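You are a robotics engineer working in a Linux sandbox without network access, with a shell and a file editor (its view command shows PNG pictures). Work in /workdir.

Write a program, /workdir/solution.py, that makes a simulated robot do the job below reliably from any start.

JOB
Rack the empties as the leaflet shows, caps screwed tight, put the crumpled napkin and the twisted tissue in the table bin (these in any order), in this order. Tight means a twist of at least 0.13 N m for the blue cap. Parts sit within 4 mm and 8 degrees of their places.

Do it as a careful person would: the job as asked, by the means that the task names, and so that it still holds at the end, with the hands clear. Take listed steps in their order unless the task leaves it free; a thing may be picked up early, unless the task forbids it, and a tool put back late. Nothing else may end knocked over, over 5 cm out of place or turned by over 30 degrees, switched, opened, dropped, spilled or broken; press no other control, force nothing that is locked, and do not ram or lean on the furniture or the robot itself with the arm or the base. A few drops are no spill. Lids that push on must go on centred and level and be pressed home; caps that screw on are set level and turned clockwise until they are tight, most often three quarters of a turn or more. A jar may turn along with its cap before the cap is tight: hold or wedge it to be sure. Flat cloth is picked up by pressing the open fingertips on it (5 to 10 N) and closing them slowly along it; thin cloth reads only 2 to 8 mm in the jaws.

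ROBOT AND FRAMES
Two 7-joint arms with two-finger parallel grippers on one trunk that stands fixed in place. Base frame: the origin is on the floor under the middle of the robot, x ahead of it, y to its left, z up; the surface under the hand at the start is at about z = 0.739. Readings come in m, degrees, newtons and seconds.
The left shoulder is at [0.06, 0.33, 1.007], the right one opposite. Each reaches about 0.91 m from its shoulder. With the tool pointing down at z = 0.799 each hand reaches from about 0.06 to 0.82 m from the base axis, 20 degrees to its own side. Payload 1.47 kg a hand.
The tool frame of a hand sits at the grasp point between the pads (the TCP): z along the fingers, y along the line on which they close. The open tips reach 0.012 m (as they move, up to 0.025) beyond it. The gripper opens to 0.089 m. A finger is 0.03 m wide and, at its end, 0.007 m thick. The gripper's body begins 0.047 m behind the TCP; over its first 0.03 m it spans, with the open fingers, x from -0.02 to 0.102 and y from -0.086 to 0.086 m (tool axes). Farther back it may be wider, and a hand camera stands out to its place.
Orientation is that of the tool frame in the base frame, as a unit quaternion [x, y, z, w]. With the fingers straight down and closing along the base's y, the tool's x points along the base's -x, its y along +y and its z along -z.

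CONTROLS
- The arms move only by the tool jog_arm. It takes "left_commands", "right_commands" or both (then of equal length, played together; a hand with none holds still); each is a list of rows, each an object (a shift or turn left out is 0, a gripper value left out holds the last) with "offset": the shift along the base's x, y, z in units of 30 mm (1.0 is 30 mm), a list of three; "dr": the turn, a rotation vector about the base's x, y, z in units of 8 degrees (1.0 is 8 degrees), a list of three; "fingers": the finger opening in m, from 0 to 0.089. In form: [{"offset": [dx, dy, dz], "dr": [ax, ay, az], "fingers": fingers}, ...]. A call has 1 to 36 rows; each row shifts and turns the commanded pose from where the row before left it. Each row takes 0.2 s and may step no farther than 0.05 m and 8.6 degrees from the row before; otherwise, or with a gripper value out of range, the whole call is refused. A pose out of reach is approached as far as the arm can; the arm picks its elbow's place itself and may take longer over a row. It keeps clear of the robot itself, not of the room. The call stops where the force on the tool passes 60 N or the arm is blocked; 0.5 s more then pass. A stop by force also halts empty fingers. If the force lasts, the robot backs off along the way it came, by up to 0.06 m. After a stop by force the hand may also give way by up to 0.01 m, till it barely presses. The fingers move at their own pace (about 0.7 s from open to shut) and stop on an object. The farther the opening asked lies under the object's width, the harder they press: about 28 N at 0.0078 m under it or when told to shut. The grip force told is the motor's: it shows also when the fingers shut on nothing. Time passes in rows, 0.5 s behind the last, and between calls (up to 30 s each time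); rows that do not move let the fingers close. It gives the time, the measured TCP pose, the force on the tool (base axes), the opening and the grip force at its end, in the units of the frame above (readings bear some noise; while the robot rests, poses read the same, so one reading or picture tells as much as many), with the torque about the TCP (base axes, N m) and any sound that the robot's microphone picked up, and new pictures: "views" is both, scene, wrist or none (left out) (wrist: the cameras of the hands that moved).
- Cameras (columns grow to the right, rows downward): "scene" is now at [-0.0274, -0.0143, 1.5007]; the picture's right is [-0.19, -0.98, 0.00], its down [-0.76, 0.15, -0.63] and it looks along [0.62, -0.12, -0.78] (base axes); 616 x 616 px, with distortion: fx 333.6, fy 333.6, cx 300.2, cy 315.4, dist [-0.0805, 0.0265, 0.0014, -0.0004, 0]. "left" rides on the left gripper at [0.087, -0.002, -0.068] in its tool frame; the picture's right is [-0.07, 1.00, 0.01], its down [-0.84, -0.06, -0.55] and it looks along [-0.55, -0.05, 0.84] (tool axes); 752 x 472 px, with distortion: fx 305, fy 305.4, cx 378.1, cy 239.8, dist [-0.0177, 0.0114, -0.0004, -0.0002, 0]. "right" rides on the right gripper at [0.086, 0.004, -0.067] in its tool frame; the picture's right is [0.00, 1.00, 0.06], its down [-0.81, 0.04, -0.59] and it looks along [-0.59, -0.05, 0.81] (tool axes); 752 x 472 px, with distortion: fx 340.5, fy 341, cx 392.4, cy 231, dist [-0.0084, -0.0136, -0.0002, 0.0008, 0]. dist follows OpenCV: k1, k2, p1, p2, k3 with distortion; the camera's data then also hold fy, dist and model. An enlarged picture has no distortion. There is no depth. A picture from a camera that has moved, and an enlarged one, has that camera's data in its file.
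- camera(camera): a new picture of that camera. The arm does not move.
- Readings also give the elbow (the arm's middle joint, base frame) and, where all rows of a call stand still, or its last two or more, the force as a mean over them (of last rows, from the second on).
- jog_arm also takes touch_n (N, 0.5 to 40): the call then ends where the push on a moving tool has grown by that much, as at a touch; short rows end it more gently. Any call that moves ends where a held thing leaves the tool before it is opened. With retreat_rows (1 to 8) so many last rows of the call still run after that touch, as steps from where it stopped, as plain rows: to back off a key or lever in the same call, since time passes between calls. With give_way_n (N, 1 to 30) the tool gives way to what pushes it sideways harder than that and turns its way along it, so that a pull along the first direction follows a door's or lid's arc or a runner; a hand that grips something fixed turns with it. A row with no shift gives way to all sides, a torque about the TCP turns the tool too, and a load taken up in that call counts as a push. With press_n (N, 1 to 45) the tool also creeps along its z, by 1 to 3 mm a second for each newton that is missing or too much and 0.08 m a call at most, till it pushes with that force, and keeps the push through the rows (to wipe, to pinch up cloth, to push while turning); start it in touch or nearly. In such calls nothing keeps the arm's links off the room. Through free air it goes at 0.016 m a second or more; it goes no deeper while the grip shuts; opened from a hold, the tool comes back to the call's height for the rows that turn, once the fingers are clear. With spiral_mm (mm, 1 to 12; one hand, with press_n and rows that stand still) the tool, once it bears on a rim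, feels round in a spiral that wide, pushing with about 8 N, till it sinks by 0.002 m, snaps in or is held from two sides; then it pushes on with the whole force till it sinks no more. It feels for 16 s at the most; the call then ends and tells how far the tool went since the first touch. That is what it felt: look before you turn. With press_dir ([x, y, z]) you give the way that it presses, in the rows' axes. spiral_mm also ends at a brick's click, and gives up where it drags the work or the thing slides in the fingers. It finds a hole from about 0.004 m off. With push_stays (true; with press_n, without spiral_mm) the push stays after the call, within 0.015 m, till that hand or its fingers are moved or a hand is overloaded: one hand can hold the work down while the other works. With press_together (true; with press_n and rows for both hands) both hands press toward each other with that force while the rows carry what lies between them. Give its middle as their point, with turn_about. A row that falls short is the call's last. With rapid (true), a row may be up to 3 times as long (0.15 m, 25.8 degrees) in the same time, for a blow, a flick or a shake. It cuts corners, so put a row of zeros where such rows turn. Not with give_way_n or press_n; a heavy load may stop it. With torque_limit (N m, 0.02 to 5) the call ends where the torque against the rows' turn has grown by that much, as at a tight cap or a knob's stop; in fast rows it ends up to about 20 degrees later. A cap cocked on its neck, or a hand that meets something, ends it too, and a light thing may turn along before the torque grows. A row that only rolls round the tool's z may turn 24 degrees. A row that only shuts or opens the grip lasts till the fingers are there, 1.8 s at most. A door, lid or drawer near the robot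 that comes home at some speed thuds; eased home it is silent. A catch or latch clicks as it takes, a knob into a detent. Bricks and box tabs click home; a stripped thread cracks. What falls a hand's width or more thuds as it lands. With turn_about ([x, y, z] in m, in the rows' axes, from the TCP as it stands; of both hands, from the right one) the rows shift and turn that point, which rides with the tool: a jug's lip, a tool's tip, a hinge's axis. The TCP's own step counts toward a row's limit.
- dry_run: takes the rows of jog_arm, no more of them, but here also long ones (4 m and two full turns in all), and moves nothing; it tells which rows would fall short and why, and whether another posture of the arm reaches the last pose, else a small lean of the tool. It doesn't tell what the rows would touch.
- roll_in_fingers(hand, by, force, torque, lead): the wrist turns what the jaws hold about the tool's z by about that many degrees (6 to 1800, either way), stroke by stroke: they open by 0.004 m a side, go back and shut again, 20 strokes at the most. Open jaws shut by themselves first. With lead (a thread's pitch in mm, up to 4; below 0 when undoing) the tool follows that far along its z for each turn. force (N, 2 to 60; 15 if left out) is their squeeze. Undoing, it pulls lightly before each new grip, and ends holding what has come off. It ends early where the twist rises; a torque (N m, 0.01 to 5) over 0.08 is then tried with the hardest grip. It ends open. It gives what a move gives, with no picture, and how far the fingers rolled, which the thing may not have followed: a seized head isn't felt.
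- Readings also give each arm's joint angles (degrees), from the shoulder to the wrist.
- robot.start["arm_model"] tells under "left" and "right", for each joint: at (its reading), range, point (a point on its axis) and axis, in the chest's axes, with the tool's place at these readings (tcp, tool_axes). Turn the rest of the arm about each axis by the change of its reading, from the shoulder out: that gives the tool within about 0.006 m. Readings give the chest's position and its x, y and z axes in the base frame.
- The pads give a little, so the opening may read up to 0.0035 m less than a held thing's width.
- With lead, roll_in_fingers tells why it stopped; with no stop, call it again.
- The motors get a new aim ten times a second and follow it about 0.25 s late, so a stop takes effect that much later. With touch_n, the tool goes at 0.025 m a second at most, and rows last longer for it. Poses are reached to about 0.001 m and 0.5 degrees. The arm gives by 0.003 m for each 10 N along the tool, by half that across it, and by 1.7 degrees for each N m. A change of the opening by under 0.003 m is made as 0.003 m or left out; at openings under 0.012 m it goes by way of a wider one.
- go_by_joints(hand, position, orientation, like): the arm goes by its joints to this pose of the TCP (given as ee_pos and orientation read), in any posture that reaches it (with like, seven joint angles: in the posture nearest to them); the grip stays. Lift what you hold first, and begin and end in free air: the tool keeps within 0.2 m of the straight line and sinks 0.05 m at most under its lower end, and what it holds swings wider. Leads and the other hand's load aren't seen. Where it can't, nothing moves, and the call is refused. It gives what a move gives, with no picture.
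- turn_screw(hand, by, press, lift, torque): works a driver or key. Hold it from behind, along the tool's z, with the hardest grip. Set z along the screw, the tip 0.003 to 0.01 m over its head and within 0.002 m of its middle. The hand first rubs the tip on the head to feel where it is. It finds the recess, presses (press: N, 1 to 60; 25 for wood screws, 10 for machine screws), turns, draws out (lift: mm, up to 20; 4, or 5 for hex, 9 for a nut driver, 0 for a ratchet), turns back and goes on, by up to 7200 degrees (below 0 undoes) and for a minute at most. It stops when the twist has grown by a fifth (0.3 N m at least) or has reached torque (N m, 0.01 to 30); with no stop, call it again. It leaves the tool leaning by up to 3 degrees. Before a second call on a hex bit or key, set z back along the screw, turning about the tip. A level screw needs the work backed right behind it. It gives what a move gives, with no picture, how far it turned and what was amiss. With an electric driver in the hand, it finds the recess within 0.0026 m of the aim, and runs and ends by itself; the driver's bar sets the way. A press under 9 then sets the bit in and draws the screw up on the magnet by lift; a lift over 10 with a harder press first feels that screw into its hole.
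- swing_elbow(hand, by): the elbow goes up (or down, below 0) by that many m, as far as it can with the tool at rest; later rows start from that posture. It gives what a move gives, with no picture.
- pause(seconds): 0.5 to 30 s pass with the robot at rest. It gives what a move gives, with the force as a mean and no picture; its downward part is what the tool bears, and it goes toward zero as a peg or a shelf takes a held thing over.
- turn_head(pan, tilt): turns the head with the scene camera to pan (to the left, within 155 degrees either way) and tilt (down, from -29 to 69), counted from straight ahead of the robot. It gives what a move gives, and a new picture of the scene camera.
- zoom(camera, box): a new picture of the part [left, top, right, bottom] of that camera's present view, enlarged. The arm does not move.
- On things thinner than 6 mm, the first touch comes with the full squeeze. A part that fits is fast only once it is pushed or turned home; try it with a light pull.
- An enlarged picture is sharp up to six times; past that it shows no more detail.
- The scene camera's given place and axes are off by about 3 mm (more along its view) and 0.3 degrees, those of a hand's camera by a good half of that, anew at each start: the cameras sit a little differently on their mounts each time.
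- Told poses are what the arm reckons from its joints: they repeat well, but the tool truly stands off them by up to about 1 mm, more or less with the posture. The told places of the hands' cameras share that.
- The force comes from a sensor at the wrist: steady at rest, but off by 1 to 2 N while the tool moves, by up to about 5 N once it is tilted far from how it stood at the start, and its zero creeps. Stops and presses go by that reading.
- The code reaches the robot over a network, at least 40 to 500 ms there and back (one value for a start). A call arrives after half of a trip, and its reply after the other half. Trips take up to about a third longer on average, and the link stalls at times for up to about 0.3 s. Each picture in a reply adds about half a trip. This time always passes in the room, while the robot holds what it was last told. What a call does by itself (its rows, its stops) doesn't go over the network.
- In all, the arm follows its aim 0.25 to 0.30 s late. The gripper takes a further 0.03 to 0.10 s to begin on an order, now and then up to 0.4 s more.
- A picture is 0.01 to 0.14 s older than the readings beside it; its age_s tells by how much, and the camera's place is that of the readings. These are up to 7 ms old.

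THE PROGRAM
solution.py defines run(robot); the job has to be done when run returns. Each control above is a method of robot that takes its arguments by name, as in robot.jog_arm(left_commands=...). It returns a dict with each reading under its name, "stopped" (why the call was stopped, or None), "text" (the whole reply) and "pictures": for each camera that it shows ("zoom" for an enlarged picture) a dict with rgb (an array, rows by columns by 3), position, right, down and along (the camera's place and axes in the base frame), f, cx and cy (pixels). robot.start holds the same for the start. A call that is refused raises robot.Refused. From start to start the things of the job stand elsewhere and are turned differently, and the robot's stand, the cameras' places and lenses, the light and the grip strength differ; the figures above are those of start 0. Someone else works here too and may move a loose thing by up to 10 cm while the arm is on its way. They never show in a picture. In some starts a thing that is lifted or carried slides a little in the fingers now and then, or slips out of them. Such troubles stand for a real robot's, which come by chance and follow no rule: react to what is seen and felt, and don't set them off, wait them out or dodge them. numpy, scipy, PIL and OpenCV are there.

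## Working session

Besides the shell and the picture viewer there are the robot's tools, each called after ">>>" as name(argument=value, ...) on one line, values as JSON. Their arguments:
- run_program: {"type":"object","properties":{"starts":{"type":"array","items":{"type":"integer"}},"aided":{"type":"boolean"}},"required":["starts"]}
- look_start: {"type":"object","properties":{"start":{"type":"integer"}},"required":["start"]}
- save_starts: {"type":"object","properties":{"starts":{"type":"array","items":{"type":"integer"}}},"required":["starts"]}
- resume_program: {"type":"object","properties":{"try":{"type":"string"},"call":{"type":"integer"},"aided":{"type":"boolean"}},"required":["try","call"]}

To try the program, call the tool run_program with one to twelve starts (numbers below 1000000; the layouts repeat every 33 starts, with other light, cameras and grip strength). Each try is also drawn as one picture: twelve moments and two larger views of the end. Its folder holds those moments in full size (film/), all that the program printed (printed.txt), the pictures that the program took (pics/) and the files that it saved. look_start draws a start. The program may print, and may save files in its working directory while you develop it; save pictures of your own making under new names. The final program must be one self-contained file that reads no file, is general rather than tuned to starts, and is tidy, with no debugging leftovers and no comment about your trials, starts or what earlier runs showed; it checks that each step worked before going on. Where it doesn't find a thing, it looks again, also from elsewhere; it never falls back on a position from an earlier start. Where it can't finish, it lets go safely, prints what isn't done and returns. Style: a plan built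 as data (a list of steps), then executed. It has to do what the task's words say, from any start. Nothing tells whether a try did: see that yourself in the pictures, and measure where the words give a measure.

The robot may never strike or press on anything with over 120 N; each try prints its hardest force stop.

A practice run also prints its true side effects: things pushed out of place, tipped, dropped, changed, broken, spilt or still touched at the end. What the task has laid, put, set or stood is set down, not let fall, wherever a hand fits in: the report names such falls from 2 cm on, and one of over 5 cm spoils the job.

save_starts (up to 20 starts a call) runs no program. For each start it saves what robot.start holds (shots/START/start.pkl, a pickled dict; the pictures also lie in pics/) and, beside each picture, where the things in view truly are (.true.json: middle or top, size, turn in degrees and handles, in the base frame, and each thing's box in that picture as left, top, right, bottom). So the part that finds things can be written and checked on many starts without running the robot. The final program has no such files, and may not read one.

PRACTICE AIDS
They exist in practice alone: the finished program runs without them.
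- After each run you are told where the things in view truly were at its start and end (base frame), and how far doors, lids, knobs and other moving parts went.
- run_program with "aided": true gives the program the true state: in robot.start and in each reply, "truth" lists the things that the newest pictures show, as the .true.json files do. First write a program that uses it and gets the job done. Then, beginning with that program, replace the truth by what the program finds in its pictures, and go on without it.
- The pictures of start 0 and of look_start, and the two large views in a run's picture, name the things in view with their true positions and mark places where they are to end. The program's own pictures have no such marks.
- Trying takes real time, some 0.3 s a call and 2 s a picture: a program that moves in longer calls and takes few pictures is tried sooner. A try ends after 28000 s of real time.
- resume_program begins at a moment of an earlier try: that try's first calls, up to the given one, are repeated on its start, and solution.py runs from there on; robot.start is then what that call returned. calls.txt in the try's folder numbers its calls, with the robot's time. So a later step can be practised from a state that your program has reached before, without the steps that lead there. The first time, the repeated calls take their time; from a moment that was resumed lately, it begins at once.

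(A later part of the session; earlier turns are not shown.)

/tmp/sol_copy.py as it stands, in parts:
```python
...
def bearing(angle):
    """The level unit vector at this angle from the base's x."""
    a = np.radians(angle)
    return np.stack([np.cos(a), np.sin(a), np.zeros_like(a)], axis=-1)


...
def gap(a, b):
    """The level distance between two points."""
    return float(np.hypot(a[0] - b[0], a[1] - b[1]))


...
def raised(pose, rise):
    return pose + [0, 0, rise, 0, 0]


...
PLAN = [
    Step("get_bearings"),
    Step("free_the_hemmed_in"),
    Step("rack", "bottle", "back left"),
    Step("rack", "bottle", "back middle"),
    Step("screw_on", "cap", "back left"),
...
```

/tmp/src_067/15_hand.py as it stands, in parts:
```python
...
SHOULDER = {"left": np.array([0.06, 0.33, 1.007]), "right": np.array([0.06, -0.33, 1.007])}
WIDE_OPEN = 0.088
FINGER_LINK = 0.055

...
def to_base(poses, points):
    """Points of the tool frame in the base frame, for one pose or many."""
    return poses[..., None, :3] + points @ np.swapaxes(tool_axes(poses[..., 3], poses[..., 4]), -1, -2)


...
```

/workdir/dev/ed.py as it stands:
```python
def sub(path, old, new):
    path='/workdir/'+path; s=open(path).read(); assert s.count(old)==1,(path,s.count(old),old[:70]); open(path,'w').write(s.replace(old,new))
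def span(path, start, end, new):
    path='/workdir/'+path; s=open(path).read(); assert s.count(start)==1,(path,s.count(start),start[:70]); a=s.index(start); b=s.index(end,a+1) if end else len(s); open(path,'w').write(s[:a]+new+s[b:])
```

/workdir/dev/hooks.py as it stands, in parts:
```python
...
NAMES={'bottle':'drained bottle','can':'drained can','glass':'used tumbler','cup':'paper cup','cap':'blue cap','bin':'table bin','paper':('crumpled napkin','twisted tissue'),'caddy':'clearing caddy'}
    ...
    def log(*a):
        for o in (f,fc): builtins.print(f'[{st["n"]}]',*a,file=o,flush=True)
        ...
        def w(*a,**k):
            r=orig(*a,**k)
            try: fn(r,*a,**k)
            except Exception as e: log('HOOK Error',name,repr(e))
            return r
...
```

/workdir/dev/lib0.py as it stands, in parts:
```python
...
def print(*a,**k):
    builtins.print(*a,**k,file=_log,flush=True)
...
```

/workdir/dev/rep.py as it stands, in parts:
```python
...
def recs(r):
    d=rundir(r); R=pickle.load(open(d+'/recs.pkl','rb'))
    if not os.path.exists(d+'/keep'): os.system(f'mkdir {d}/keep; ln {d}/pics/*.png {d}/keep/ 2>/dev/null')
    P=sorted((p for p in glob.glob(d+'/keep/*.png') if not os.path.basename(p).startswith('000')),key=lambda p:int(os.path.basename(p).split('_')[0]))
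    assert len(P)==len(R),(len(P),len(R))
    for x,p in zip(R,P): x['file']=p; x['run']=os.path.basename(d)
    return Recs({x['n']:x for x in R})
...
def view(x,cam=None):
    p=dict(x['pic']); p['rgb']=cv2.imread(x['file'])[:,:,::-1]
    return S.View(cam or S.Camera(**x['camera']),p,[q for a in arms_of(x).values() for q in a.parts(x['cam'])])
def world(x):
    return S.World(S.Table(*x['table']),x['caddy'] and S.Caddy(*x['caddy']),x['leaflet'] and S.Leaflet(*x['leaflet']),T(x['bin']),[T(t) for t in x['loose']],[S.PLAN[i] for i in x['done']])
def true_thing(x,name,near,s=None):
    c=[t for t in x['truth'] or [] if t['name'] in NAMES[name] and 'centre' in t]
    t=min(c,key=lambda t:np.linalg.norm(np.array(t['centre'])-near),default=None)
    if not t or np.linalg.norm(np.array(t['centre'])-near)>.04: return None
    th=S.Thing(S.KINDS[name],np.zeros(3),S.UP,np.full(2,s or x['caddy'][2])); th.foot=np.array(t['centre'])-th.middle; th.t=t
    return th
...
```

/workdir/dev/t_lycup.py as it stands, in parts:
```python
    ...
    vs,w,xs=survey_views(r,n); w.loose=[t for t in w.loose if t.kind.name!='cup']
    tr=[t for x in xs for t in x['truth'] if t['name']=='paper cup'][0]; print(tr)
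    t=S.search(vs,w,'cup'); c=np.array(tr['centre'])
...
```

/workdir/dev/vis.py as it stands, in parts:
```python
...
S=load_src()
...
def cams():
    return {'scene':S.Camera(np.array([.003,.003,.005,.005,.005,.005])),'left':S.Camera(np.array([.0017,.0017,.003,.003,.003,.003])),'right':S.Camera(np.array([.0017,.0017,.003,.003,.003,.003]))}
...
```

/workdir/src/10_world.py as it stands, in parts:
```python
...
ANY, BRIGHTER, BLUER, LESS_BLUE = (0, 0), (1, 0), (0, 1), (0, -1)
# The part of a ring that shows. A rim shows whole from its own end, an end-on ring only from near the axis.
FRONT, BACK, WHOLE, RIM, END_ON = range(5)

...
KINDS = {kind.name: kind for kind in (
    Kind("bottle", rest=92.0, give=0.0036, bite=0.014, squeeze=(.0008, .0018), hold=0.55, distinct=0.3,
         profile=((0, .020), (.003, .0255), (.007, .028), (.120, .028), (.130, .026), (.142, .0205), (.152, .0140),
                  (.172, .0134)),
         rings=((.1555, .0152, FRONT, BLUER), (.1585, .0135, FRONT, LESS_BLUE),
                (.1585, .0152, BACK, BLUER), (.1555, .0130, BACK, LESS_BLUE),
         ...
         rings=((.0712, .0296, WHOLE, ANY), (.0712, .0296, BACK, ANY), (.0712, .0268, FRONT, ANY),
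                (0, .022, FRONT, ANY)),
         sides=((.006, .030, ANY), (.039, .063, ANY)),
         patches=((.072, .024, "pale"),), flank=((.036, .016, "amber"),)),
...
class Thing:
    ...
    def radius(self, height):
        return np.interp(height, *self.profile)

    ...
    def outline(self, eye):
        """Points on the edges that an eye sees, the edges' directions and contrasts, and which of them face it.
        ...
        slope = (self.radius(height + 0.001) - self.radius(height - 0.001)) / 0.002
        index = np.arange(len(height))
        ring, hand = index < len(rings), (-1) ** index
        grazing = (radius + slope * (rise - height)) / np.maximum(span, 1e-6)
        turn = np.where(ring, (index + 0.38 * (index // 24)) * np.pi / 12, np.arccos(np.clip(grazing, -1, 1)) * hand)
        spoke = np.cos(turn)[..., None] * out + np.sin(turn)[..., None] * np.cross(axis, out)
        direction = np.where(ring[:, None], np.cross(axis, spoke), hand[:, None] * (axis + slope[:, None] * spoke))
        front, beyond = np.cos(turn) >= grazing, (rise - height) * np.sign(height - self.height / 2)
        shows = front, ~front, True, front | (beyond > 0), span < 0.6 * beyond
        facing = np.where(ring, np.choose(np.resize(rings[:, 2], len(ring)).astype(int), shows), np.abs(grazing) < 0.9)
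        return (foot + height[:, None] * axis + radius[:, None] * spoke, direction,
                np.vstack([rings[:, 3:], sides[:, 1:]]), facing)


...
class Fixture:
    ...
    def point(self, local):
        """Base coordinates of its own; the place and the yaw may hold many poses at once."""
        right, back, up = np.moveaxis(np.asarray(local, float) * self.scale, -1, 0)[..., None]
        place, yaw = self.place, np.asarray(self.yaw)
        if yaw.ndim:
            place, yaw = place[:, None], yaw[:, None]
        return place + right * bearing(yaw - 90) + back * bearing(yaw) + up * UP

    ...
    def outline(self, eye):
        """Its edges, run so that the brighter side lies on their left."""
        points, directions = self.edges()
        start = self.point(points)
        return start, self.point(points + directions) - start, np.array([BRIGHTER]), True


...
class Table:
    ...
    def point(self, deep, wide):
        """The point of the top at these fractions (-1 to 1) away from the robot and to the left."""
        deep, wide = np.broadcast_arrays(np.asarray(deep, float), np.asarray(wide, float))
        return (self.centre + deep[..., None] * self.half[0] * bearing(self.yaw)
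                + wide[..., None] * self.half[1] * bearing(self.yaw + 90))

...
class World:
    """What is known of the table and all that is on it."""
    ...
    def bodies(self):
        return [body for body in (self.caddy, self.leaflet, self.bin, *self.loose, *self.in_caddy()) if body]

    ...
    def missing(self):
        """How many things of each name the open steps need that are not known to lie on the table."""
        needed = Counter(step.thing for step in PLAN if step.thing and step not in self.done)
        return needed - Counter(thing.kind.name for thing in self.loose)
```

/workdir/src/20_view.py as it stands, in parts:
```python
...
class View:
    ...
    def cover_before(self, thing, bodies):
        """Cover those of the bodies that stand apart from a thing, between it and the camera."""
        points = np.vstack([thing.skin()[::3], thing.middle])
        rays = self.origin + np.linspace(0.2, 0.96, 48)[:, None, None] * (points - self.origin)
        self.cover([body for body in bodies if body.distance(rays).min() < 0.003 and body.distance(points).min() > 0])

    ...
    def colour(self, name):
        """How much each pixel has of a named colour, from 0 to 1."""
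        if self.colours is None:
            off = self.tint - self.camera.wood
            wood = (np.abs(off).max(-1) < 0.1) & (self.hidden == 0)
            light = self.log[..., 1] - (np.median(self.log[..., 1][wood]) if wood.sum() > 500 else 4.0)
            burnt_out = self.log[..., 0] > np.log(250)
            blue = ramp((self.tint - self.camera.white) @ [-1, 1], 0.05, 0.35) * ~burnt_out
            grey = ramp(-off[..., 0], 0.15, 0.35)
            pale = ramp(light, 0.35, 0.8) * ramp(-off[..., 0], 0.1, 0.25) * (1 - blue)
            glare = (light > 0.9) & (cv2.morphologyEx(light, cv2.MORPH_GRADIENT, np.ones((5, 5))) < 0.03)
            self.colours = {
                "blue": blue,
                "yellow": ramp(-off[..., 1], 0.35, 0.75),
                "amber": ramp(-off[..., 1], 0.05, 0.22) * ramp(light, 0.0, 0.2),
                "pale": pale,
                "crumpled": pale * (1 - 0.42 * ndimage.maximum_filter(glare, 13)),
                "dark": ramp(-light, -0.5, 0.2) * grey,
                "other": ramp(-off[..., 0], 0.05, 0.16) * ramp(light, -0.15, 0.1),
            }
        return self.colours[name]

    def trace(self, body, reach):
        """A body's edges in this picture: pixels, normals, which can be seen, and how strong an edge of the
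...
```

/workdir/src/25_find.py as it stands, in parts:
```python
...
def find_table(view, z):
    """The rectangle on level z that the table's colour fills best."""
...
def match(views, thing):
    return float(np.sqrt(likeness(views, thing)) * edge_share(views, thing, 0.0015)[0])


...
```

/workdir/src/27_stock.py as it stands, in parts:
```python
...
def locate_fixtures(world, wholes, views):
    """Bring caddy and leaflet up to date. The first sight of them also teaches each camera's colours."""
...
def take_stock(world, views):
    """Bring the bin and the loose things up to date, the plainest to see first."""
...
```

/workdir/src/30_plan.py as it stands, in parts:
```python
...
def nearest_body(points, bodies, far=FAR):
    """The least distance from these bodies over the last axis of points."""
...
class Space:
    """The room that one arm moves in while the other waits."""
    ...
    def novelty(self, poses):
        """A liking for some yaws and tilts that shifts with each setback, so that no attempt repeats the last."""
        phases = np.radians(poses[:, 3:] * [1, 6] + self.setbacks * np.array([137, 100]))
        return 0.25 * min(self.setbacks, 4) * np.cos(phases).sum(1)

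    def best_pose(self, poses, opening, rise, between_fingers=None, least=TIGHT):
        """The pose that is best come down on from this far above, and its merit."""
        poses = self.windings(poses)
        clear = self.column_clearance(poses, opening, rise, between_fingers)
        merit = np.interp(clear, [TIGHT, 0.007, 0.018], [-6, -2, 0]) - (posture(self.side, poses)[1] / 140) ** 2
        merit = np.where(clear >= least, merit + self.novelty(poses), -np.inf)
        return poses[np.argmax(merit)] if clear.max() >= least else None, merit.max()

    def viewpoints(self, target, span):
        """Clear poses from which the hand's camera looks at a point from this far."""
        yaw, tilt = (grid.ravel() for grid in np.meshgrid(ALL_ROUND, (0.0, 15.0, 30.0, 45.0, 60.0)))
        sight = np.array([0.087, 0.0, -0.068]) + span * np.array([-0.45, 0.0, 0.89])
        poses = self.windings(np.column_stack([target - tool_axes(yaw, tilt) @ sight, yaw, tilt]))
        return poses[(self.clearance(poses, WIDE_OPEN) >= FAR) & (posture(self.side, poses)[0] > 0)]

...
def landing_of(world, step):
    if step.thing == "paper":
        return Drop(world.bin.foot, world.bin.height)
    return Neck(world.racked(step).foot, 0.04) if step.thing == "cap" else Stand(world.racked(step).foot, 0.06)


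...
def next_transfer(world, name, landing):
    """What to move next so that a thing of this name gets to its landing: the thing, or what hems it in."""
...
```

View /workdir/out/a.png

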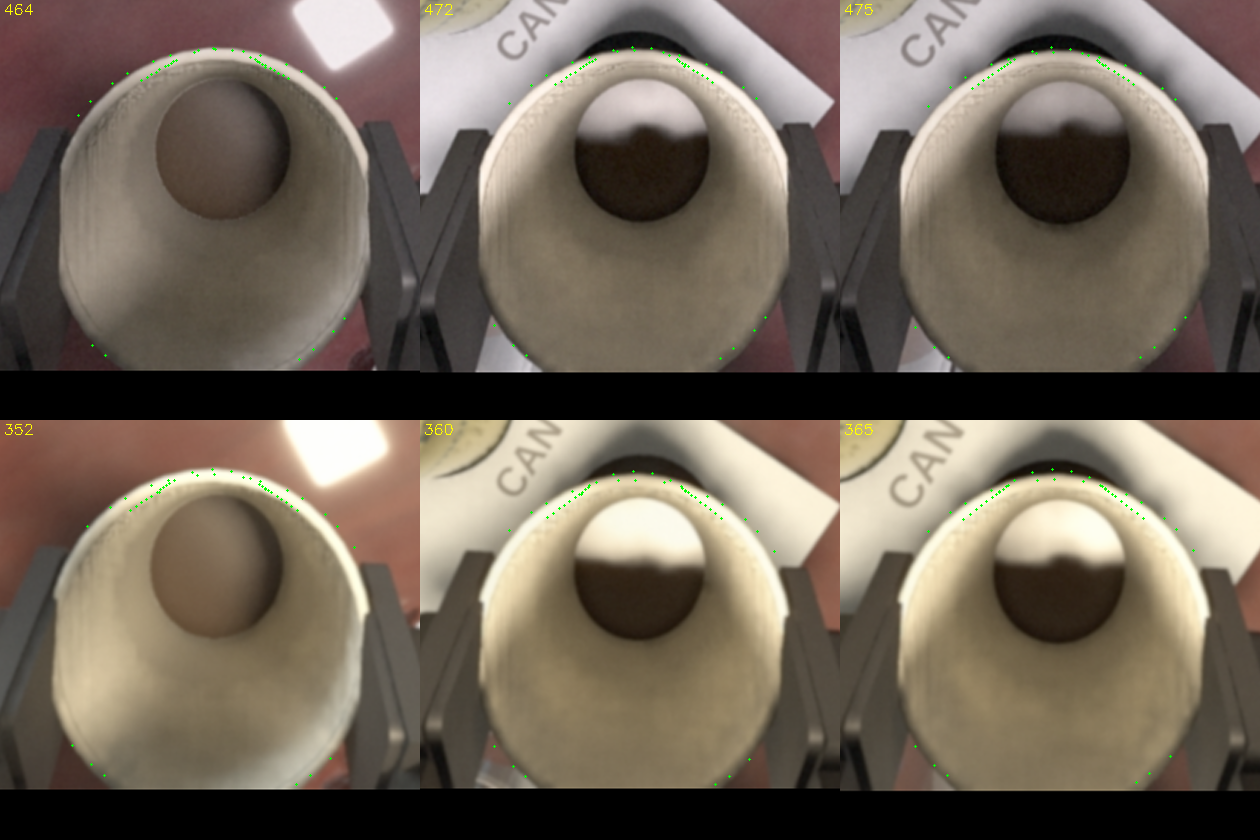

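```bash
cd /workdir/dev; cat t_close.py sits.sh resid.py t_over.py
```

```text
from rep import *
from collections import defaultdict
runs=[a for a in sys.argv[1:] if a[0]=='0']; kinds=[a for a in sys.argv[1:] if a[0]!='0']
items=[]; rng=np.random.default_rng(0); out=defaultdict(list); V=os.environ.get('V')
for r in runs:
    R=recs(r)
    for n,x in R.items():
        if os.environ.get('SHOW') and f'{r}:{n}' not in os.environ['SHOW'].split(): continue
        if not x['truth'] or x['zoom'] or x['cam']=='scene' : continue
        if not x['done']: continue
        v=None; w=world(x); A=arms_of(x); a=A[x['cam']]; L=T(x['loads'][x['cam']]); cases=[]
        if not x['done']: continue
        if L and L.kind.name=='cap':
            for o in w.in_caddy():
                d=S.gap(o.foot,S.carried(L,*a.frame).foot)
                if o.kind.name=='bottle' and d<.05 and (a.pose[4]<12 or 'tags' not in x): cases.append(('neck',replace(o,kind=S.NECK)))
        for tg in x.get('tags',[]):
            if tg[0]=='spot' and tg[1]!='paper':
                b=min(w.loose+[w.bin],key=lambda t:np.linalg.norm(t.middle-tg[2])); cases.append(('spot',b) if b.upright else ('lying',b.laid_down(np.array([*b.middle[:2],w.level]),S.angle_of(b.axis))))
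            if tg[0]=='sits': cases.append(('sits',w.racked(S.PLAN[tg[1]])))
            if tg[0]=='load':
                b=S.carried(L,*a.frame); cases.append(('load' if abs(L.foot[0]*L.axis[0]+L.foot[2]*L.axis[2])>.8*L.height or L.kind.name!='bottle' else 'loadL',b))
        for what,b in cases:
            k=b.kind.name
            if kinds and k not in kinds: continue
            t=true_thing(x,k,b.middle)
            if not t or (what=='spot' and w.caddy.distance(b.foot+.02*S.UP)<0): continue
            v=v or view(x); neg=0; others=[o for o in w.bodies() if not(isinstance(o,S.Thing) and S.gap(o.middle,b.middle)<.02)]+([S.carried(L,*a.frame)] if L and what[:4]!='load' and L.kind.rings else [])
            if what in('sits','neck'): others=[o for o in others if o is not w.caddy]
            if what[:4]=='load':
                v.cover([]); f=S.carried(S.find_load(v,L,*a.frame),*a.frame); q=S.edge_share([v],f,.0005)[0]
            else:
                v.cover_before(b,others); sp=.006 if what in('sits','neck') else .024
                f,q=S.find_near([v],S.shifted(b,np.array([*rng.uniform(-sp/2,sp/2,2),0])),sp)
                for d in S.bearing(np.arange(0,360,90)+w.caddy.yaw)*(.088 if what=='sits' else .05) if what!='neck' else ():
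                    g=S.shifted(b,d)
                    if any(isinstance(o,S.Thing) and S.gap(o.middle,g.middle)<.04 for o in others): continue
                    v.cover_before(g,others); neg=max(neg,S.find_near([v],g,sp)[1])
            d=f.middle-t.t['centre']; yaw=a.pose[3]; e=np.array([d@S.bearing(yaw),d@S.bearing(yaw-90),d[2]])*1000
            tl=np.degrees(np.arccos(np.clip(f.axis[2],-1,1)))-t.t['tilt']
            if f'{r}:{n}' in os.environ.get('SHOW','').split(): items.append((f'{r}:{n} {what} {q:.2f}',crop(v,[f],480)))
            out[k,what].append((*e,tl,q,neg,f'{r}:{n}'.replace('_start','_')))
if items: show(items,cols=4,width=480)
for key in sorted(out):
    E=np.array([o[:6] for o in out[key]]); tags=[o[6] for o in out[key]]; dev=np.linalg.norm((E-E.mean(0))[:,:3],axis=1)
    print(f'{key[0]:6} {key[1]:5} n={len(E):3} mean',np.round(E.mean(0)[:4],1),'sd',np.round(E.std(0)[:4],1),f'worst {dev.max():.1f} {tags[dev.argmax()]} q {E[:,4].min():.2f} {tags[E[:,4].argmin()]} med {np.median(E[:,4]):.2f} neg {E[:,5].max():.2f}')
    if V:
        for o in out[key]: print('    ',o[6],np.round(o[:4],1),np.round(o[4:6],2))
(for r in 036_start34 036_start44 036_start46 036_start47 036_start49 036_start52 024_start42 024_start50 024_start51 021_start40 021_start41 021_start48 $@; do echo $r; done) | xargs -P 2 -n1 python t_sits.py > /tmp/sits.txt 2>/tmp/err.txt; tail -2 /tmp/err.txt; python - <<'E'
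import numpy as np,collections
D=collections.defaultdict(list)
for l in open('/tmp/sits.txt'):
    w=l.split(); D[w[0],w[1],'near' if float(w[5])<.19 else 'far'].append(list(map(float,w[2:5])))
for k in sorted(D):
    a=np.array(D[k]); ps=[0,10,50] if k[1]=='1' else [50,95,100]
    print(*k,len(a),*(np.percentile(a[:,i],ps).round(2) for i in range(3)))
E
from rep import *
# resid.py KIND runs : mean offset (mm, + = inward/up) of each ring's edge at the true pose, by view angle
name=sys.argv[1]; K=S.KINDS[name]; rows=[]; seen=set()
for r in sys.argv[2:]:
    R=recs(r)
    for x in R.values():
        if not x['done'] or not x['truth'] or x['cam']=='scene': continue
        for t in x['truth']:
            if t['name'] not in NAMES[name] or t.get('tilt')!=0 or 'centre' not in t: continue
            key=(r,tuple(t['centre']),tuple(np.round(x['pic']['position'],2)),round(x['pic']['f'],-2))
            if key in seen: continue
            seen.add(key); th=true_thing(x,name,np.array(t['centre']))
            if name=='bin': th.scale=np.array([t['size'][2]/.13,t['size'][0]/.14]); th.foot=np.array(t['centre'])-th.height/2*S.UP
            if x['pic']['f']/np.linalg.norm(th.middle-x['pic']['position'])<1000: continue
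            v=view(x); w=world(x); A=arms_of(x); held=[S.carried(T(l),*A[h].frame) for h,l in x['loads'].items() if l]
            v.cover_before(th,[b for b in w.bodies()+held if not(isinstance(b,S.Thing) and np.linalg.norm(b.middle-th.middle)<.02)])
            px,nr,sh,st=v.trace(th,5); P=th.outline(v.origin)[0]; k=np.array([v.sharpness(p) for p in P]); pk=1+np.argmax((st*np.exp(-(np.arange(-5,6)/6)**2))[:,1:-1],1); b,a,c=(st[np.arange(len(pk)),pk+j] for j in(-1,0,1))
            off=(pk-5+np.clip((c-b)/(2*np.maximum(2*a-b-c,1e-6)),-1,1))/k*1000; ang=np.degrees(np.arccos(S.unit(v.origin-th.middle)[2])); co=S.dot(S.unit((P-th.foot)*[1,1,0]),S.unit((v.origin-th.foot)*[1,1,0]))
            nr=24*len(K.rings)
            for i in np.nonzero(sh)[0]: rows.append((i//24 if i<nr else len(K.rings)+(i-nr)//10,ang,co[i],off[i],a[i]))
E=np.array(rows)
for i,f in enumerate(K.rings+K.sides):
    o=f'{str(f):38}'
    for lo,hi in((0,35),(35,90)):
        for c0,c1 in((.6,1.1),(-.6,.6),(-1.1,-.6)):
            e=E[(E[:,0]==i)&(E[:,1]>lo)&(E[:,1]<hi)&(E[:,2]>c0)&(E[:,2]<c1)]
            o+=f' {np.median(e[e[:,4]>.06,3]):5.1f}/{np.median(e[:,4]):.2f}' if len(e)>15 else '      -    '
        o+=' |'
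    print(o)
from rep import *
for r in sys.argv[1:]:
    try:
        R=recs(r)
    except Exception as e: print(r,'skip'); continue
    ns=[n for n,x in R.items() if ('survey',) in x.get('tags',[]) and 11 in x['done']][:1]
    n0=[n for n,x in R.items() if ('survey',) in x.get('tags',[]) and not x['done']][-1:]
    o=[]
    for n in ns+n0:
        vs,w,xs=survey_views(r,n); w.done=S.PLAN[:12]; oo=[]
        for th in w.in_caddy():
            for v in vs: v.cover_before(th,w.bodies())
            sh,seen=S.edge_share(vs,th,.002); oo.append(f'{th.kind.name[:3]}{sh:.2f}/{seen:.1f}')
        o.append(' '.join(oo))
        if os.environ.get('SHOW') and n in ns:
            show([(i,crop(v,w.in_caddy()[:2],400)) for i,v in enumerate(vs) if v.cells(v.project(w.caddy.place))[1]],cols=4,width=400)
    print(r,*o,sep='\n   ')
```

```bash
cd /workdir/dev; python3 - <<'EOF'
from ed import sub
sub('src/10_world.py','''# The part of a ring that shows. A rim shows whole from its own end, an end-on ring only from near the axis.
FRONT, BACK, WHOLE, RIM, END_ON = range(5)''','''# The part of a ring that shows. A rim shows whole from its own end, an end-on ring only from near the axis,
# one inside only through the mouth.
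FRONT, BACK, WHOLE, RIM, END_ON, INSIDE = range(6)''')
sub('src/10_world.py','''        shows = front, ~front, True, front | (beyond > 0), span < 0.6 * beyond
''','''        depth = (self.height - height) / np.maximum(rise - height, 1e-6)
        at_mouth = np.abs((1 - depth) * radius * np.exp(1j * turn) + depth * span)
        shows = front, ~front, True, front | (beyond > 0), span < 0.6 * beyond, at_mouth < 0.85 * radius.max()
''')
sub('src/10_world.py','''                (0, .022, FRONT, ANY)),
         sides=((.006, .030''','''                (0, .022, FRONT, ANY), (.004, .0205, INSIDE, ANY)),
         sides=((.006, .030''')
EOF
cat > t_floor.py <<'EOF'
from rep import *
K=S.KINDS['cup']
for d in sorted(glob.glob('/workdir/runs/07[01347]*')):
    r=os.path.basename(d); R=recs(r); cs=[]
    for x in R.values():
        if not x['truth'] or x['cam']=='scene' or x['zoom'] or not x['done']: continue
        for t in x['truth']:
            if t['name']!='paper cup' or t.get('tilt')!=0: continue
            th=true_thing(x,'cup',np.array(t['centre'])); e=x['pic']['position']-th.foot
            if np.linalg.norm(e)<.3 and th.outline(np.array(x['pic']['position']))[3][96:120].sum()>6: cs.append((view(x),th))
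    hs=np.arange(0,.014,.001); rs=np.arange(.018,.0235,.00025); Q=np.zeros((len(hs),len(rs)))
    for i,h in enumerate(hs):
        for j,rr in enumerate(rs):
            k=replace(K,rings=(K.rings[0],(h,rr,S.INSIDE,S.ANY))); a=[]
            for v,th in cs:
                *_,sh,st=v.trace(replace(th,kind=k),0); a+=list(st[24:48,0][sh[24:48]])
            Q[i,j]=np.mean(np.minimum(a,.4)) if a else 0
    i,j=np.unravel_index(Q.argmax(),Q.shape); print(r[2:].replace('_start',':'),len(cs),f'{hs[i]*1000:.0f} {rs[j]*1000:.2f} {Q.max():.2f} @4:{rs[Q[4].argmax()]*1000:.2f}',end=' | ')
EOF
python3 t_floor.py 2>&1 | tail -3
```

```text
0:77 3 2 21.50 0.19 @4:21.00 | 0:78 6 5 20.75 0.19 @4:20.75 | 0:79 5 0 22.25 0.14 @4:21.25 | 0:80 4 10 18.00 0.14 @4:23.50 | 0:81 2 2 21.50 0.14 @4:21.00 | 0:82 2 9 18.75 0.16 @4:20.50 | 1:104 8 4 21.00 0.26 @4:21.00 | 1:105 5 1 22.75 0.14 @4:21.75 | 1:106 1 4 21.25 0.33 @4:21.25 | 1:83 2 5 20.50 0.16 @4:20.50 | 1:84 2 3 21.25 0.19 @4:21.00 | 1:85 2 9 19.00 0.24 @4:21.75 | 3:107 1 4 20.75 0.25 @4:20.75 | 3:108 7 12 19.75 0.30 @4:20.75 | 3:109 3 6 20.50 0.19 @4:21.00 | 3:110 3 6 19.25 0.19 @4:20.00 | 3:111 0 0 18.00 0.00 @4:18.00 | 3:112 4 6 21.00 0.14 @4:21.00 | 4:111 1 1 22.00 0.20 @4:21.00 | 4:113 4 7 19.75 0.16 @4:21.00 | 4:114 0 0 18.00 0.00 @4:18.00 | 4:115 2 6 20.50 0.20 @4:21.50 | 4:116 5 6 20.00 0.18 @4:20.75 | 4:117 1 8 23.00 0.14 @4:23.50 | 7:22 2 6 20.50 0.31 @4:20.75 | 7:25 2 8 19.00 0.24 @4:20.75 | 7:55 5 4 20.75 0.31 @4:20.75 | 7:88 7 6 20.25 0.22 @4:20.50 | 
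```

```bash
cd /workdir/dev; sed -i 's/(.004, .0205, INSIDE, ANY)/(.004, .0209, INSIDE, ANY)/' ../src/10_world.py; sed -i 's/if b.upright else/if not b.toppled else/' t_close.py; RUNS=$(ls -d ../runs/07[01347]* ../runs/067* | xargs -n1 basename); export OMP_NUM_THREADS=1 OPENBLAS_NUM_THREADS=1; V=1 SRC=/tmp/src_old python3 t_close.py $RUNS cup > /tmp/a 2>&1 & V=1 python3 t_close.py $RUNS cup > /tmp/b 2>&1; wait; grep -v "^  " /tmp/a | cut -c1-200 | tail; grep -v "^  " /tmp/b | cut -c1-200 | tail; python3 - <<'EOF'
import re,numpy as np
def rd(f):
    o={};k=None
    for l in open(f):
        if l[0]!=' ': k=l.split()[1]; continue
        o[k,l.split()[0]]=np.array([float(v) for v in re.findall(r'-?\d+\.\d*',l.split(None,1)[1])])
    return o
a,b=rd('/tmp/a'),rd('/tmp/b')
for k in a:
    if max(np.linalg.norm(a[k][:2]),np.linalg.norm(b[k][:2]))>2.5 or max(abs(a[k][3]),abs(b[k][3]))>3: print(k,a[k][:5],b[k][:5])
EOF
```

```text
cup    load  n= 87 mean [ 1.2 -0.6 -1.4 -2. ] sd [4.9 1.5 4.7 5.5] worst 22.2 074_111:560 q 0.35 074_111:565 med 0.72 neg 0.00
cup    sits  n= 32 mean [-0.9  0.3 -0.5  0. ] sd [1.3 0.6 0.6 0. ] worst 2.3 070_78:508 q 0.67 077_22:604 med 0.80 neg 0.35
cup    spot  n= 74 mean [-0.9  0.  -0.7  0. ] sd [1.1 0.6 0.5 0. ] worst 3.1 074_115:371 q 0.53 074_115:371 med 0.80 neg 0.55
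cup    load  n= 87 mean [ 0.9 -0.6 -1.3 -2.1] sd [4.8 1.5 4.6 5.2] worst 31.6 077_22:548 q 0.31 074_111:565 med 0.69 neg 0.00
cup    sits  n= 32 mean [-0.7  0.2 -0.5  0. ] sd [1.2 0.7 0.6 0. ] worst 2.5 077_22:604 q 0.66 077_22:604 med 0.80 neg 0.34
cup    spot  n= 74 mean [-0.6  0.  -0.7  0. ] sd [1.1 0.7 0.5 0. ] worst 3.3 074_115:371 q 0.52 074_115:371 med 0.78 neg 0.53
('load', '067_74:369') [-2.6   0.5  -1.    0.7   0.68] [-2.6   0.5  -1.    0.7   0.65]
('load', '070_78:495') [-4.8  -2.4  -1.5  -1.5   0.59] [-4.8  -2.4  -1.4  -1.4   0.57]
('load', '070_78:501') [-4.1  -1.1  -0.9  -0.6   0.71] [-4.1  -1.1  -0.9  -0.5   0.68]
('load', '070_79:350') [-2.7   0.5  -0.6   1.1   0.67] [-2.8   0.5  -0.6   1.    0.65]
('load', '071_106:365') [-3.6  -0.1  -0.8   0.4   0.68] [-3.6  -0.1  -0.8   0.4   0.65]
('load', '071_106:373') [-3.    1.1  -1.1   0.8   0.68] [-3.    1.1  -1.1   0.8   0.65]
('load', '073_108:440') [-4.4   0.8  -3.1   0.5   0.61] [-3.7   0.6  -2.9   0.9   0.72]
('load', '073_108:447') [-3.5   0.1  -2.4   0.4   0.65] [-3.1   0.2  -2.3   1.1   0.71]
('load', '073_110:423') [-2.8   0.5  -1.7   0.8   0.73] [-2.7   0.5  -1.7   1.    0.72]
('load', '073_110:429') [-2.7  0.4 -0.8 -0.6  0.8] [-2.7   0.4  -0.8  -0.5   0.78]
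('load', '074_111:552') [  8.2   -4.5  -21.2   -4.4    0.49] [ 4.5  -4.    3.7  -6.6   0.39]
('load', '074_111:560') [  8.6   -4.3  -22.    -4.4    0.44] [  8.6   -3.7  -22.3   -4.7    0.43]
('load', '074_111:565') [  9.5   -4.7  -20.7   -6.3    0.35] [  9.4   -4.6  -20.8   -6.4    0.31]
('load', '074_111:569') [  8.7   -5.   -21.7   -7.4    0.35] [ 3.6  -2.5   4.1  -7.1   0.48]
('load', '074_115:379') [-3.4   0.3  -0.5  -0.6   0.62] [-3.4  0.3 -0.5 -0.6  0.6]
('load', '074_115:387') [-3.5   1.1   0.7  -0.6   0.72] [-3.5   1.1   0.7  -0.6   0.69]
('load', '077_22:464') [ 4.8  -1.1   3.5   5.3   0.75] [ 0.5  -0.2  -0.4  -0.7   0.75]
('load', '077_22:472') [ 5.2  -1.    2.4  -4.2   0.71] [ 5.2  -0.9   2.4  -4.3   0.62]
('load', '077_22:475') [ 6.1  -2.    1.8  -4.9   0.67] [ 5.9  -2.    1.8  -4.8   0.61]
('load', '077_22:477') [ 6.2  -1.    2.3  -5.    0.68] [ 6.3  -0.7   2.2  -5.5   0.64]
('load', '077_22:499') [10.3  -2.9   0.1  -9.7   0.64] [10.9  -2.8  -0.2  -9.4   0.52]
('load', '077_22:501') [ 10.9  -2.6   1.2 -10.7   0.6] [ 10.8   -2.9    1.3  -10.2    0.53]
('load', '077_22:546') [ 14.9   -5.1   -5.2  -20.8    0.56] [ 14.9   -5.1   -5.2  -20.8    0.46]
('load', '077_22:548') [ 14.9   -4.8   -5.5  -23.     0.54] [ 16.   -5.1 -28.8 -17.6   0.6]
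('load', '077_22:552') [ 15.3   -4.3   -4.9  -23.3    0.53] [ 15.3   -4.3   -4.9  -23.3    0.42]
('load', '077_88:352') [3.1  0.1  0.4  5.2  0.72] [-2.6   1.   -2.6   1.    0.65]
('load', '077_88:360') [ 3.5   0.5   0.7  -3.    0.57] [ 3.5   0.4   0.7  -3.    0.53]
('load', '077_88:365') [ 4.4   0.5   0.5  -4.2   0.61] [ 4.    0.5   0.6  -4.2   0.55]
('load', '077_88:367') [ 4.7   0.3   0.5  -4.4   0.58] [ 4.5   0.1   0.3  -4.3   0.56]
('load', '077_88:389') [ 9.4  -1.1   3.6  -6.7   0.74] [ 6.4  -0.6  -2.   -8.2   0.48]
('load', '077_88:391') [ 9.4 -1.   3.6 -7.   0.7] [ 9.4  -0.9   3.4  -7.3   0.57]
('load', '077_88:438') [ 12.3   -3.4   -3.1  -16.7    0.64] [ 12.4  -3.3  -3.1 -16.8   0.5]
('load', '077_88:440') [ 12.3   -3.6   -2.8  -16.9    0.61] [ 12.4   -3.5   -2.7  -17.2    0.48]
('load', '077_88:444') [ 11.7   -3.9   -2.5  -16.2    0.63] [ 11.7   -3.8   -2.5  -16.4    0.45]
('sits', '067_52:380') [-2.4   0.8  -1.6   0.    0.79] [-2.1   1.1  -1.6   0.    0.73]
('sits', '070_78:508') [-2.9  -0.4   0.6   0.    0.82] [-1.   -1.    0.6   0.    0.82]
('sits', '071_85:385') [-2.8  -0.1  -0.3   0.    0.75] [-2.8  -0.1  -0.3   0.    0.73]
('sits', '073_108:453') [-2.6  -0.3  -0.4   0.    0.81] [-1.5  -0.8  -0.4   0.    0.84]
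('sits', '074_115:393') [-2.5   0.7   0.2   0.    0.78] [-2.4   0.7   0.2   0.    0.73]
('sits', '077_22:604') [-2.9  -0.8  -0.2   0.    0.67] [-2.9  -0.8  -0.2   0.    0.66]
('spot', '070_79:347') [-2.8   0.5  -0.6   0.    0.63] [-2.6   0.7  -0.6   0.    0.58]
('spot', '070_80:357') [-2.8  -0.   -1.9   0.    0.85] [-2.6  -0.4  -1.9   0.    0.82]
('spot', '071_106:359') [-3.3   0.1  -0.6   0.    0.67] [-3.3   0.1  -0.6   0.    0.65]
('spot', '073_108:379') [-2.7  0.7 -1.2  0.   0.8] [-1.2  -0.   -1.2   0.    0.82]
('spot', '073_110:414') [-2.8   0.1  -0.7   0.    0.79] [-2.8   0.1  -0.7   0.    0.75]
('spot', '073_110:417') [-3.4   0.5  -0.7   0.    0.66] [-2.9 -0.3 -0.7  0.   0.7]
('spot', '074_115:371') [-3.9   0.6  -0.2   0.    0.53] [-3.9   0.6  -0.2   0.    0.52]
('spot', '077_25:485') [-2.5   0.5  -0.9   0.    0.71] [-2.5   0.5  -0.9   0.    0.69]
```

```bash
cd /workdir/dev; python3 - <<'EOF'
from ed import sub
sub('src/15_hand.py','''WIDE_OPEN = 0.088
''','''HAND_CAMERA = np.array([0.087, 0.0, -0.068])    # roughly where it sits in the tool frame
WIDE_OPEN = 0.088
''')
sub('src/30_plan.py','sight = np.array([0.087, 0.0, -0.068]) + span','sight = HAND_CAMERA + span')
sub('src/30_plan.py','''    def best_pose(self, poses''','''    def blind(self, poses, rise):
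        """Whether the place of each pose is hidden from the hand's camera while the hand is this far above it."""
        eyes = to_base(raised(poses, rise), HAND_CAMERA[None])
        return nearest_body(eyes + np.linspace(0, 1, 40)[:, None] * (poses[:, None, :3] - eyes), self.bodies) < 0.003

    def best_pose(self, poses''')
sub('src/30_plan.py','merit + self.novelty(poses), -np.inf)','merit + self.novelty(poses) - 8 * self.blind(poses, rise), -np.inf)')
EOF
python3 - <<'EOF'
from rep import *
R=recs('077_start25'); w=world(R[628]); 
for sb in range(7):
    w.setbacks=sb; tr=S.next_transfer(w,'paper',S.landing_of(w,S.PLAN[11])); print(sb,tr.side,tr.pick,S.Space(w,tr.side,tr.thing).blind(tr.pick[None],tr.grasp.rise))
EOF
./all.sh t_plan.py > /tmp/plan_new; SRC=/tmp/src_old ./all.sh t_plan.py > /tmp/plan_old; diff <(sed 's/ [0-9]*$//' /tmp/plan_old) <(sed 's/ [0-9]*$//' /tmp/plan_new); awk '{s+=$NF} END{print s}' /tmp/plan_old;  awk '{s+=$NF} END{print s}' /tmp/plan_new
```

```text
0 right [ 0.4842  0.3181  0.7665  9.8291 48.    ] [False]
1 right [ 0.4842  0.3181  0.7665  9.8291 48.    ] [False]
2 right [ 0.4867  0.3185  0.7674  9.8291 40.    ] [False]
3 left [0.4994 0.3207 0.7651 9.8291 8.    ] [ True]
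4 right [ 0.4842  0.3181  0.7665  9.8291 48.    ] [False]
5 right [ 0.4867  0.3185  0.7674  9.8291 40.    ] [False]
6 right [  0.4903   0.3192   0.7677 189.8291 -30.    ] [False]
384
429
```

```bash
cd /workdir/dev; python3 - <<'EOF'
from ed import sub
sub('dev/rep.py',"p['rgb']=cv2.imread(x['file'])[:,:,::-1]\n","p['rgb']=np.clip(cv2.imread(x['file'])[:,:,::-1]*np.array(eval(os.environ.get('GAIN','1'))),0,255).astype(np.uint8)\n")
EOF
cat > t_stock.py <<'EOF'
from rep import *
N=0
for r in sys.argv[1:]:
    R=recs(r); xs=[R[k] for k in sorted(R)[:9]]; C=cams(); vs=[view(x,C[x['cam']]) for x in xs]
    w=S.World(S.find_table(vs[0],.739)); wholes=[v for v,x in zip(vs[1:],xs[1:]) if not x['zoom']]; use=[v for v,x in zip(vs,xs) if x['zoom']]+wholes[1:]
    TT=[t for x in xs for t in x['truth'] or [] if 'centre' in t]; o=''; w0=world(R[sorted(R)[10]])
    if abs(w.table.yaw-w0.table.yaw)>2 or np.abs(w.table.half-w0.table.half).max()>.03: o+=f' TABLE {w.table.yaw-w0.table.yaw:.1f} {w.table.half} {w0.table.half}'
    try:
        S.locate_fixtures(w,wholes,use); S.take_stock(w,use)
        if S.gap(w.caddy.place,w0.caddy.place)>.008: o+=' CADDY'
        if S.gap(w.leaflet.place,w0.leaflet.place)>.012: o+=f' LEAFLET {S.gap(w.leaflet.place,w0.leaflet.place):.3f}'
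        if w.missing() or not w.bin: o+=f' missing {dict(w.missing())} {bool(w.bin)}'
        for th in w.loose+[w.bin]*bool(w.bin):
            e=min([S.gap(th.middle,t['centre']) for t in TT if t['name'] in NAMES[th.kind.name]],default=0)
            q=1
            if th.kind.name!='paper':
                for v in use: v.cover_before(th,[b for b in w.bodies() if b is not th])
                q=S.match(use,th)-th.kind.likely
            if e>.011 or q<.06: o+=f' {th.kind.name} e{e*1000:.0f} q{q:+.2f}'
    except S.Setback as e: o+=f' {e}'
    if o: print(os.environ.get('GAIN'),r,o,flush=True)
EOF
RUNS=$(ls -d ../runs/07[01347]* | xargs -n1 basename | grep -v 074_start111); export OMP_NUM_THREADS=1 OPENBLAS_NUM_THREADS=1
( (GAIN='(1.5,1.4,1.25)' python3 t_stock.py $RUNS; GAIN='(.75,.7,.6)' python3 t_stock.py $RUNS) > /tmp/a 2>&1 & (GAIN='(1.3,1.4,1.55)' python3 t_stock.py $RUNS; GAIN='(.62,.68,.76)' python3 t_stock.py $RUNS) > /tmp/b 2>&1; wait; cat /tmp/a /tmp/b | cut -c1-200 | head -70 )
```

```text
Still running in the background as job /tmp/bash_jobs.1000/ae3d3066e24f (pid 14221).
```

```bash
cat /tmp/bash_jobs.1000/ae3d3066e24f/stdout | head -70
```

```text
(1.5,1.4,1.25) 070_start77  paper e12 q+1.00
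(1.5,1.4,1.25) 071_start104  missing {'glass': 1} True
(1.5,1.4,1.25) 071_start84  cap e0 q+0.05
(.75,.7,.6) 070_start78  can e1 q+0.06
(.75,.7,.6) 071_start104  TABLE -2.5 [0.37  0.645] [0.36  0.645] missing {'glass': 1} True
(.75,.7,.6) 071_start105  paper e29 q+1.00
(.75,.7,.6) 073_start107  can e12 q+0.17
(.75,.7,.6) 077_start25  missing {'paper': 1} True
(1.3,1.4,1.55) 070_start77  paper e12 q+1.00
(1.3,1.4,1.55) 074_start115  TABLE 0.5 [0.315 0.645] [0.36 0.64]
(1.3,1.4,1.55) 074_start116  TABLE -1.5 [0.315 0.645] [0.355 0.645]
(1.3,1.4,1.55) 077_start22  TABLE 1.0 [0.295 0.635] [0.35  0.635]
(.62,.68,.76) 071_start104  missing {'glass': 1} True
(.62,.68,.76) 073_start107  can e12 q+0.18
(.62,.68,.76) 074_start115  TABLE -0.5 [0.32 0.64] [0.36 0.64]
(.62,.68,.76) 074_start116  TABLE -1.5 [0.315 0.645] [0.355 0.645]
(.62,.68,.76) 077_start22  TABLE 1.0 [0.29  0.635] [0.35  0.635]
(.62,.68,.76) 077_start25  missing {'paper': 1} True
```

```bash
cd /workdir/dev; python3 - <<'EOF'
from ed import sub
sub('src/20_view.py',"burnt_out = self.log[..., 0] > np.log(250)","burnt_out = self.log[..., 0] > max(self.log[..., 0].max() - 0.06, np.log(180))")
EOF
grep -E "survey|bearings" ../runs/071_start104/log.txt | head -5; python3 - <<'EOF'
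from rep import *
for r in ('074_start115','074_start116','077_start22'):
    R=recs(r); x=R[sorted(R)[0]]
    for g in ('1','(1.3,1.4,1.55)','(.85,1,1.15)'):
        os.environ['GAIN']=g; t=S.find_table(view(x,cams()['scene']),.739); print(r,g,'near',(t.point(-1,0)@S.bearing(t.yaw)).round(3),'far',(t.point(1,0)@S.bearing(t.yaw)).round(3),t.yaw.round(1),t.half)
EOF
export OMP_NUM_THREADS=1 OPENBLAS_NUM_THREADS=1; RUNS=$(ls -d ../runs/07[01347]* | xargs -n1 basename | grep -v 074_start111); (python3 t_paper2.py 1; python3 t_paper2.py 0.8) > /tmp/a 2>&1 & python3 t_stock.py $RUNS > /tmp/b 2>&1; wait; cat /tmp/a /tmp/b | head -30
```

```text
[18]   survey  missing {'glass': 1} cup1 can3 bot2 bot4 pap5 pap5 cap1 cap1 gla3
[18] >> get bearings: not all things are to be seen
[40]   survey {'thorough': False} missing {'glass': 1} cup1 can3 bot2 bot4 pap6 pap4 cap1 cap1 gla3
[40] >> get bearings: not all things are to be seen
[93]   survey {'thorough': True} missing {} cup1 can3 bot2 bot4 pap6 pap5 cap1 cap1 gla2 gla2
074_start115 1 near 0.359 far 1.079 5.9 [0.36 0.64]
074_start115 (1.3,1.4,1.55) near 0.358 far 0.988 6.4 [0.315 0.645]
074_start115 (.85,1,1.15) near 0.357 far 0.947 6.9 [0.295 0.645]
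074_start116 1 near 0.443 far 1.153 1.6 [0.355 0.645]
074_start116 (1.3,1.4,1.55) near 0.454 far 1.084 0.1 [0.315 0.645]
074_start116 (.85,1,1.15) near 0.43 far 0.96 4.6 [0.265 0.645]
077_start22 1 near 0.399 far 1.099 -8.2 [0.35  0.635]
077_start22 (1.3,1.4,1.55) near 0.387 far 0.977 -7.2 [0.295 0.635]
077_start22 (.85,1,1.15) near 0.398 far 0.838 -7.7 [0.22  0.635]
Still running in the background as job /tmp/bash_jobs.1000/ed03444e9973 (pid 14678).
```

```bash
tail -n +15 /tmp/bash_jobs.1000/ed03444e9973/stdout; cd /workdir/dev; cat > t_table.py <<'EOF'
from rep import *
W=[];D=[]
for d in sorted(glob.glob('/workdir/runs/07[01347]*')+glob.glob('/workdir/runs/06[37]*')):
    r=os.path.basename(d); R=recs(r); x=R[sorted(R)[0]]; w0=world(R[sorted(R)[10]]).table
    W.append([y for y in R.values() if y['cam']=='scene'][-1]['camera']['wood'][0]); D.append(w0.half)
    for g in ('1','(.93,1,1.07)','(.85,1,1.15)','(1.15,1,.85)'):
        os.environ['GAIN']=g; t=S.find_table(view(x,cams()['scene']),.739); e=np.array([S.gap(t.point(a,b),w0.point(a,b)) for a in (-1,1) for b in (-1,1)])
        if e.max()>.06: print(r,round(float(W[-1]),2),g,e.round(2),round(t.yaw-w0.yaw,1))
print(np.sort(W).round(2)); print(np.sort(np.array(D)[:,0]))
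EOF
python3 t_table.py
```

```text
067_start34 70  cr 7 105x44 tw 3 74x36 tw 63 45x28
070_start77 71  cr 6 104x44 tw 2 77x35 tw 792 56x28
074_start115 67  cr 6 94x44 tw 2 68x36 tw 682 39x28
077_start55 74  cr 6 105x44 tw 2 73x38 tw 794 46x28
1.0 80 [0.0039 0.0068 0.0094]
067_start34 70  cr 7 105x44 tw 3 74x36 tw 63 45x28
070_start77 71  cr 6 104x44 tw 2 77x35 tw 792 56x28
074_start115 67  cr 6 94x44 tw 2 68x36 tw 682 39x28
077_start55 74  cr 6 105x44 tw 2 73x38 tw 794 46x28
0.8 80 [0.0038 0.0068 0.0094]
None 071_start104  missing {'glass': 1} True
None 073_start107  can e12 q+0.19
063_start68 0.37 (.85,1,1.15) [0.03 0.03 0.09 0.14] 2.5
067_start68 0.37 (.93,1,1.07) [0.01 0.01 0.04 0.06] 1.0
067_start68 0.37 (.85,1,1.15) [0.03 0.03 0.09 0.14] 2.5
067_start74 0.43 (.85,1,1.15) [0.   0.   0.12 0.12] 0.0
070_start79 0.55 (.85,1,1.15) [0.01 0.01 0.12 0.1 ] -0.5
070_start80 0.61 (.85,1,1.15) [0.01 0.   0.1  0.1 ] 0.0
071_start104 0.49 (.85,1,1.15) [0.01 0.01 0.1  0.12] 0.5
073_start108 0.48 (.85,1,1.15) [0.01 0.02 0.1  0.08] -1.0
073_start112 0.46 (.85,1,1.15) [0.95 0.   0.95 0.01] 0.5
074_start115 0.48 (.93,1,1.07) [0.01 0.01 0.08 0.1 ] 1.0
074_start115 0.48 (.85,1,1.15) [0.01 0.01 0.12 0.14] 1.0
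074_start116 0.57 (.93,1,1.07) [0.   0.   0.09 0.09] 0.0
074_start116 0.57 (.85,1,1.15) [0.03 0.04 0.16 0.22] 3.0
077_start22 0.47 (.93,1,1.07) [0.01 0.01 0.11 0.13] 0.5
077_start22 0.47 (.85,1,1.15) [0.01 0.01 0.25 0.27] 0.5
[0.37 0.37 0.43 0.43 0.43 0.46 0.47 0.47 0.47 0.48 0.48 0.48 0.49 0.49 0.52 0.52 0.52 0.54 0.55 0.55 0.55 0.56 0.56 0.56 0.57 0.57 0.57 0.57 0.58 0.6  0.6  0.6  0.61 0.61 0.62 0.63 0.64 0.64 0.7
 0.7 ]
[0.35  0.35  0.35  0.35  0.35  0.355 0.355 0.355 0.355 0.355 0.355 0.355 0.355 0.355 0.355 0.355 0.36  0.36  0.36  0.36  0.36  0.36  0.36  0.36  0.36  0.36  0.36  0.36  0.36  0.36  0.36  0.36  0.365
 0.365 0.365 0.365 0.365 0.365 0.37  0.37 ]
```

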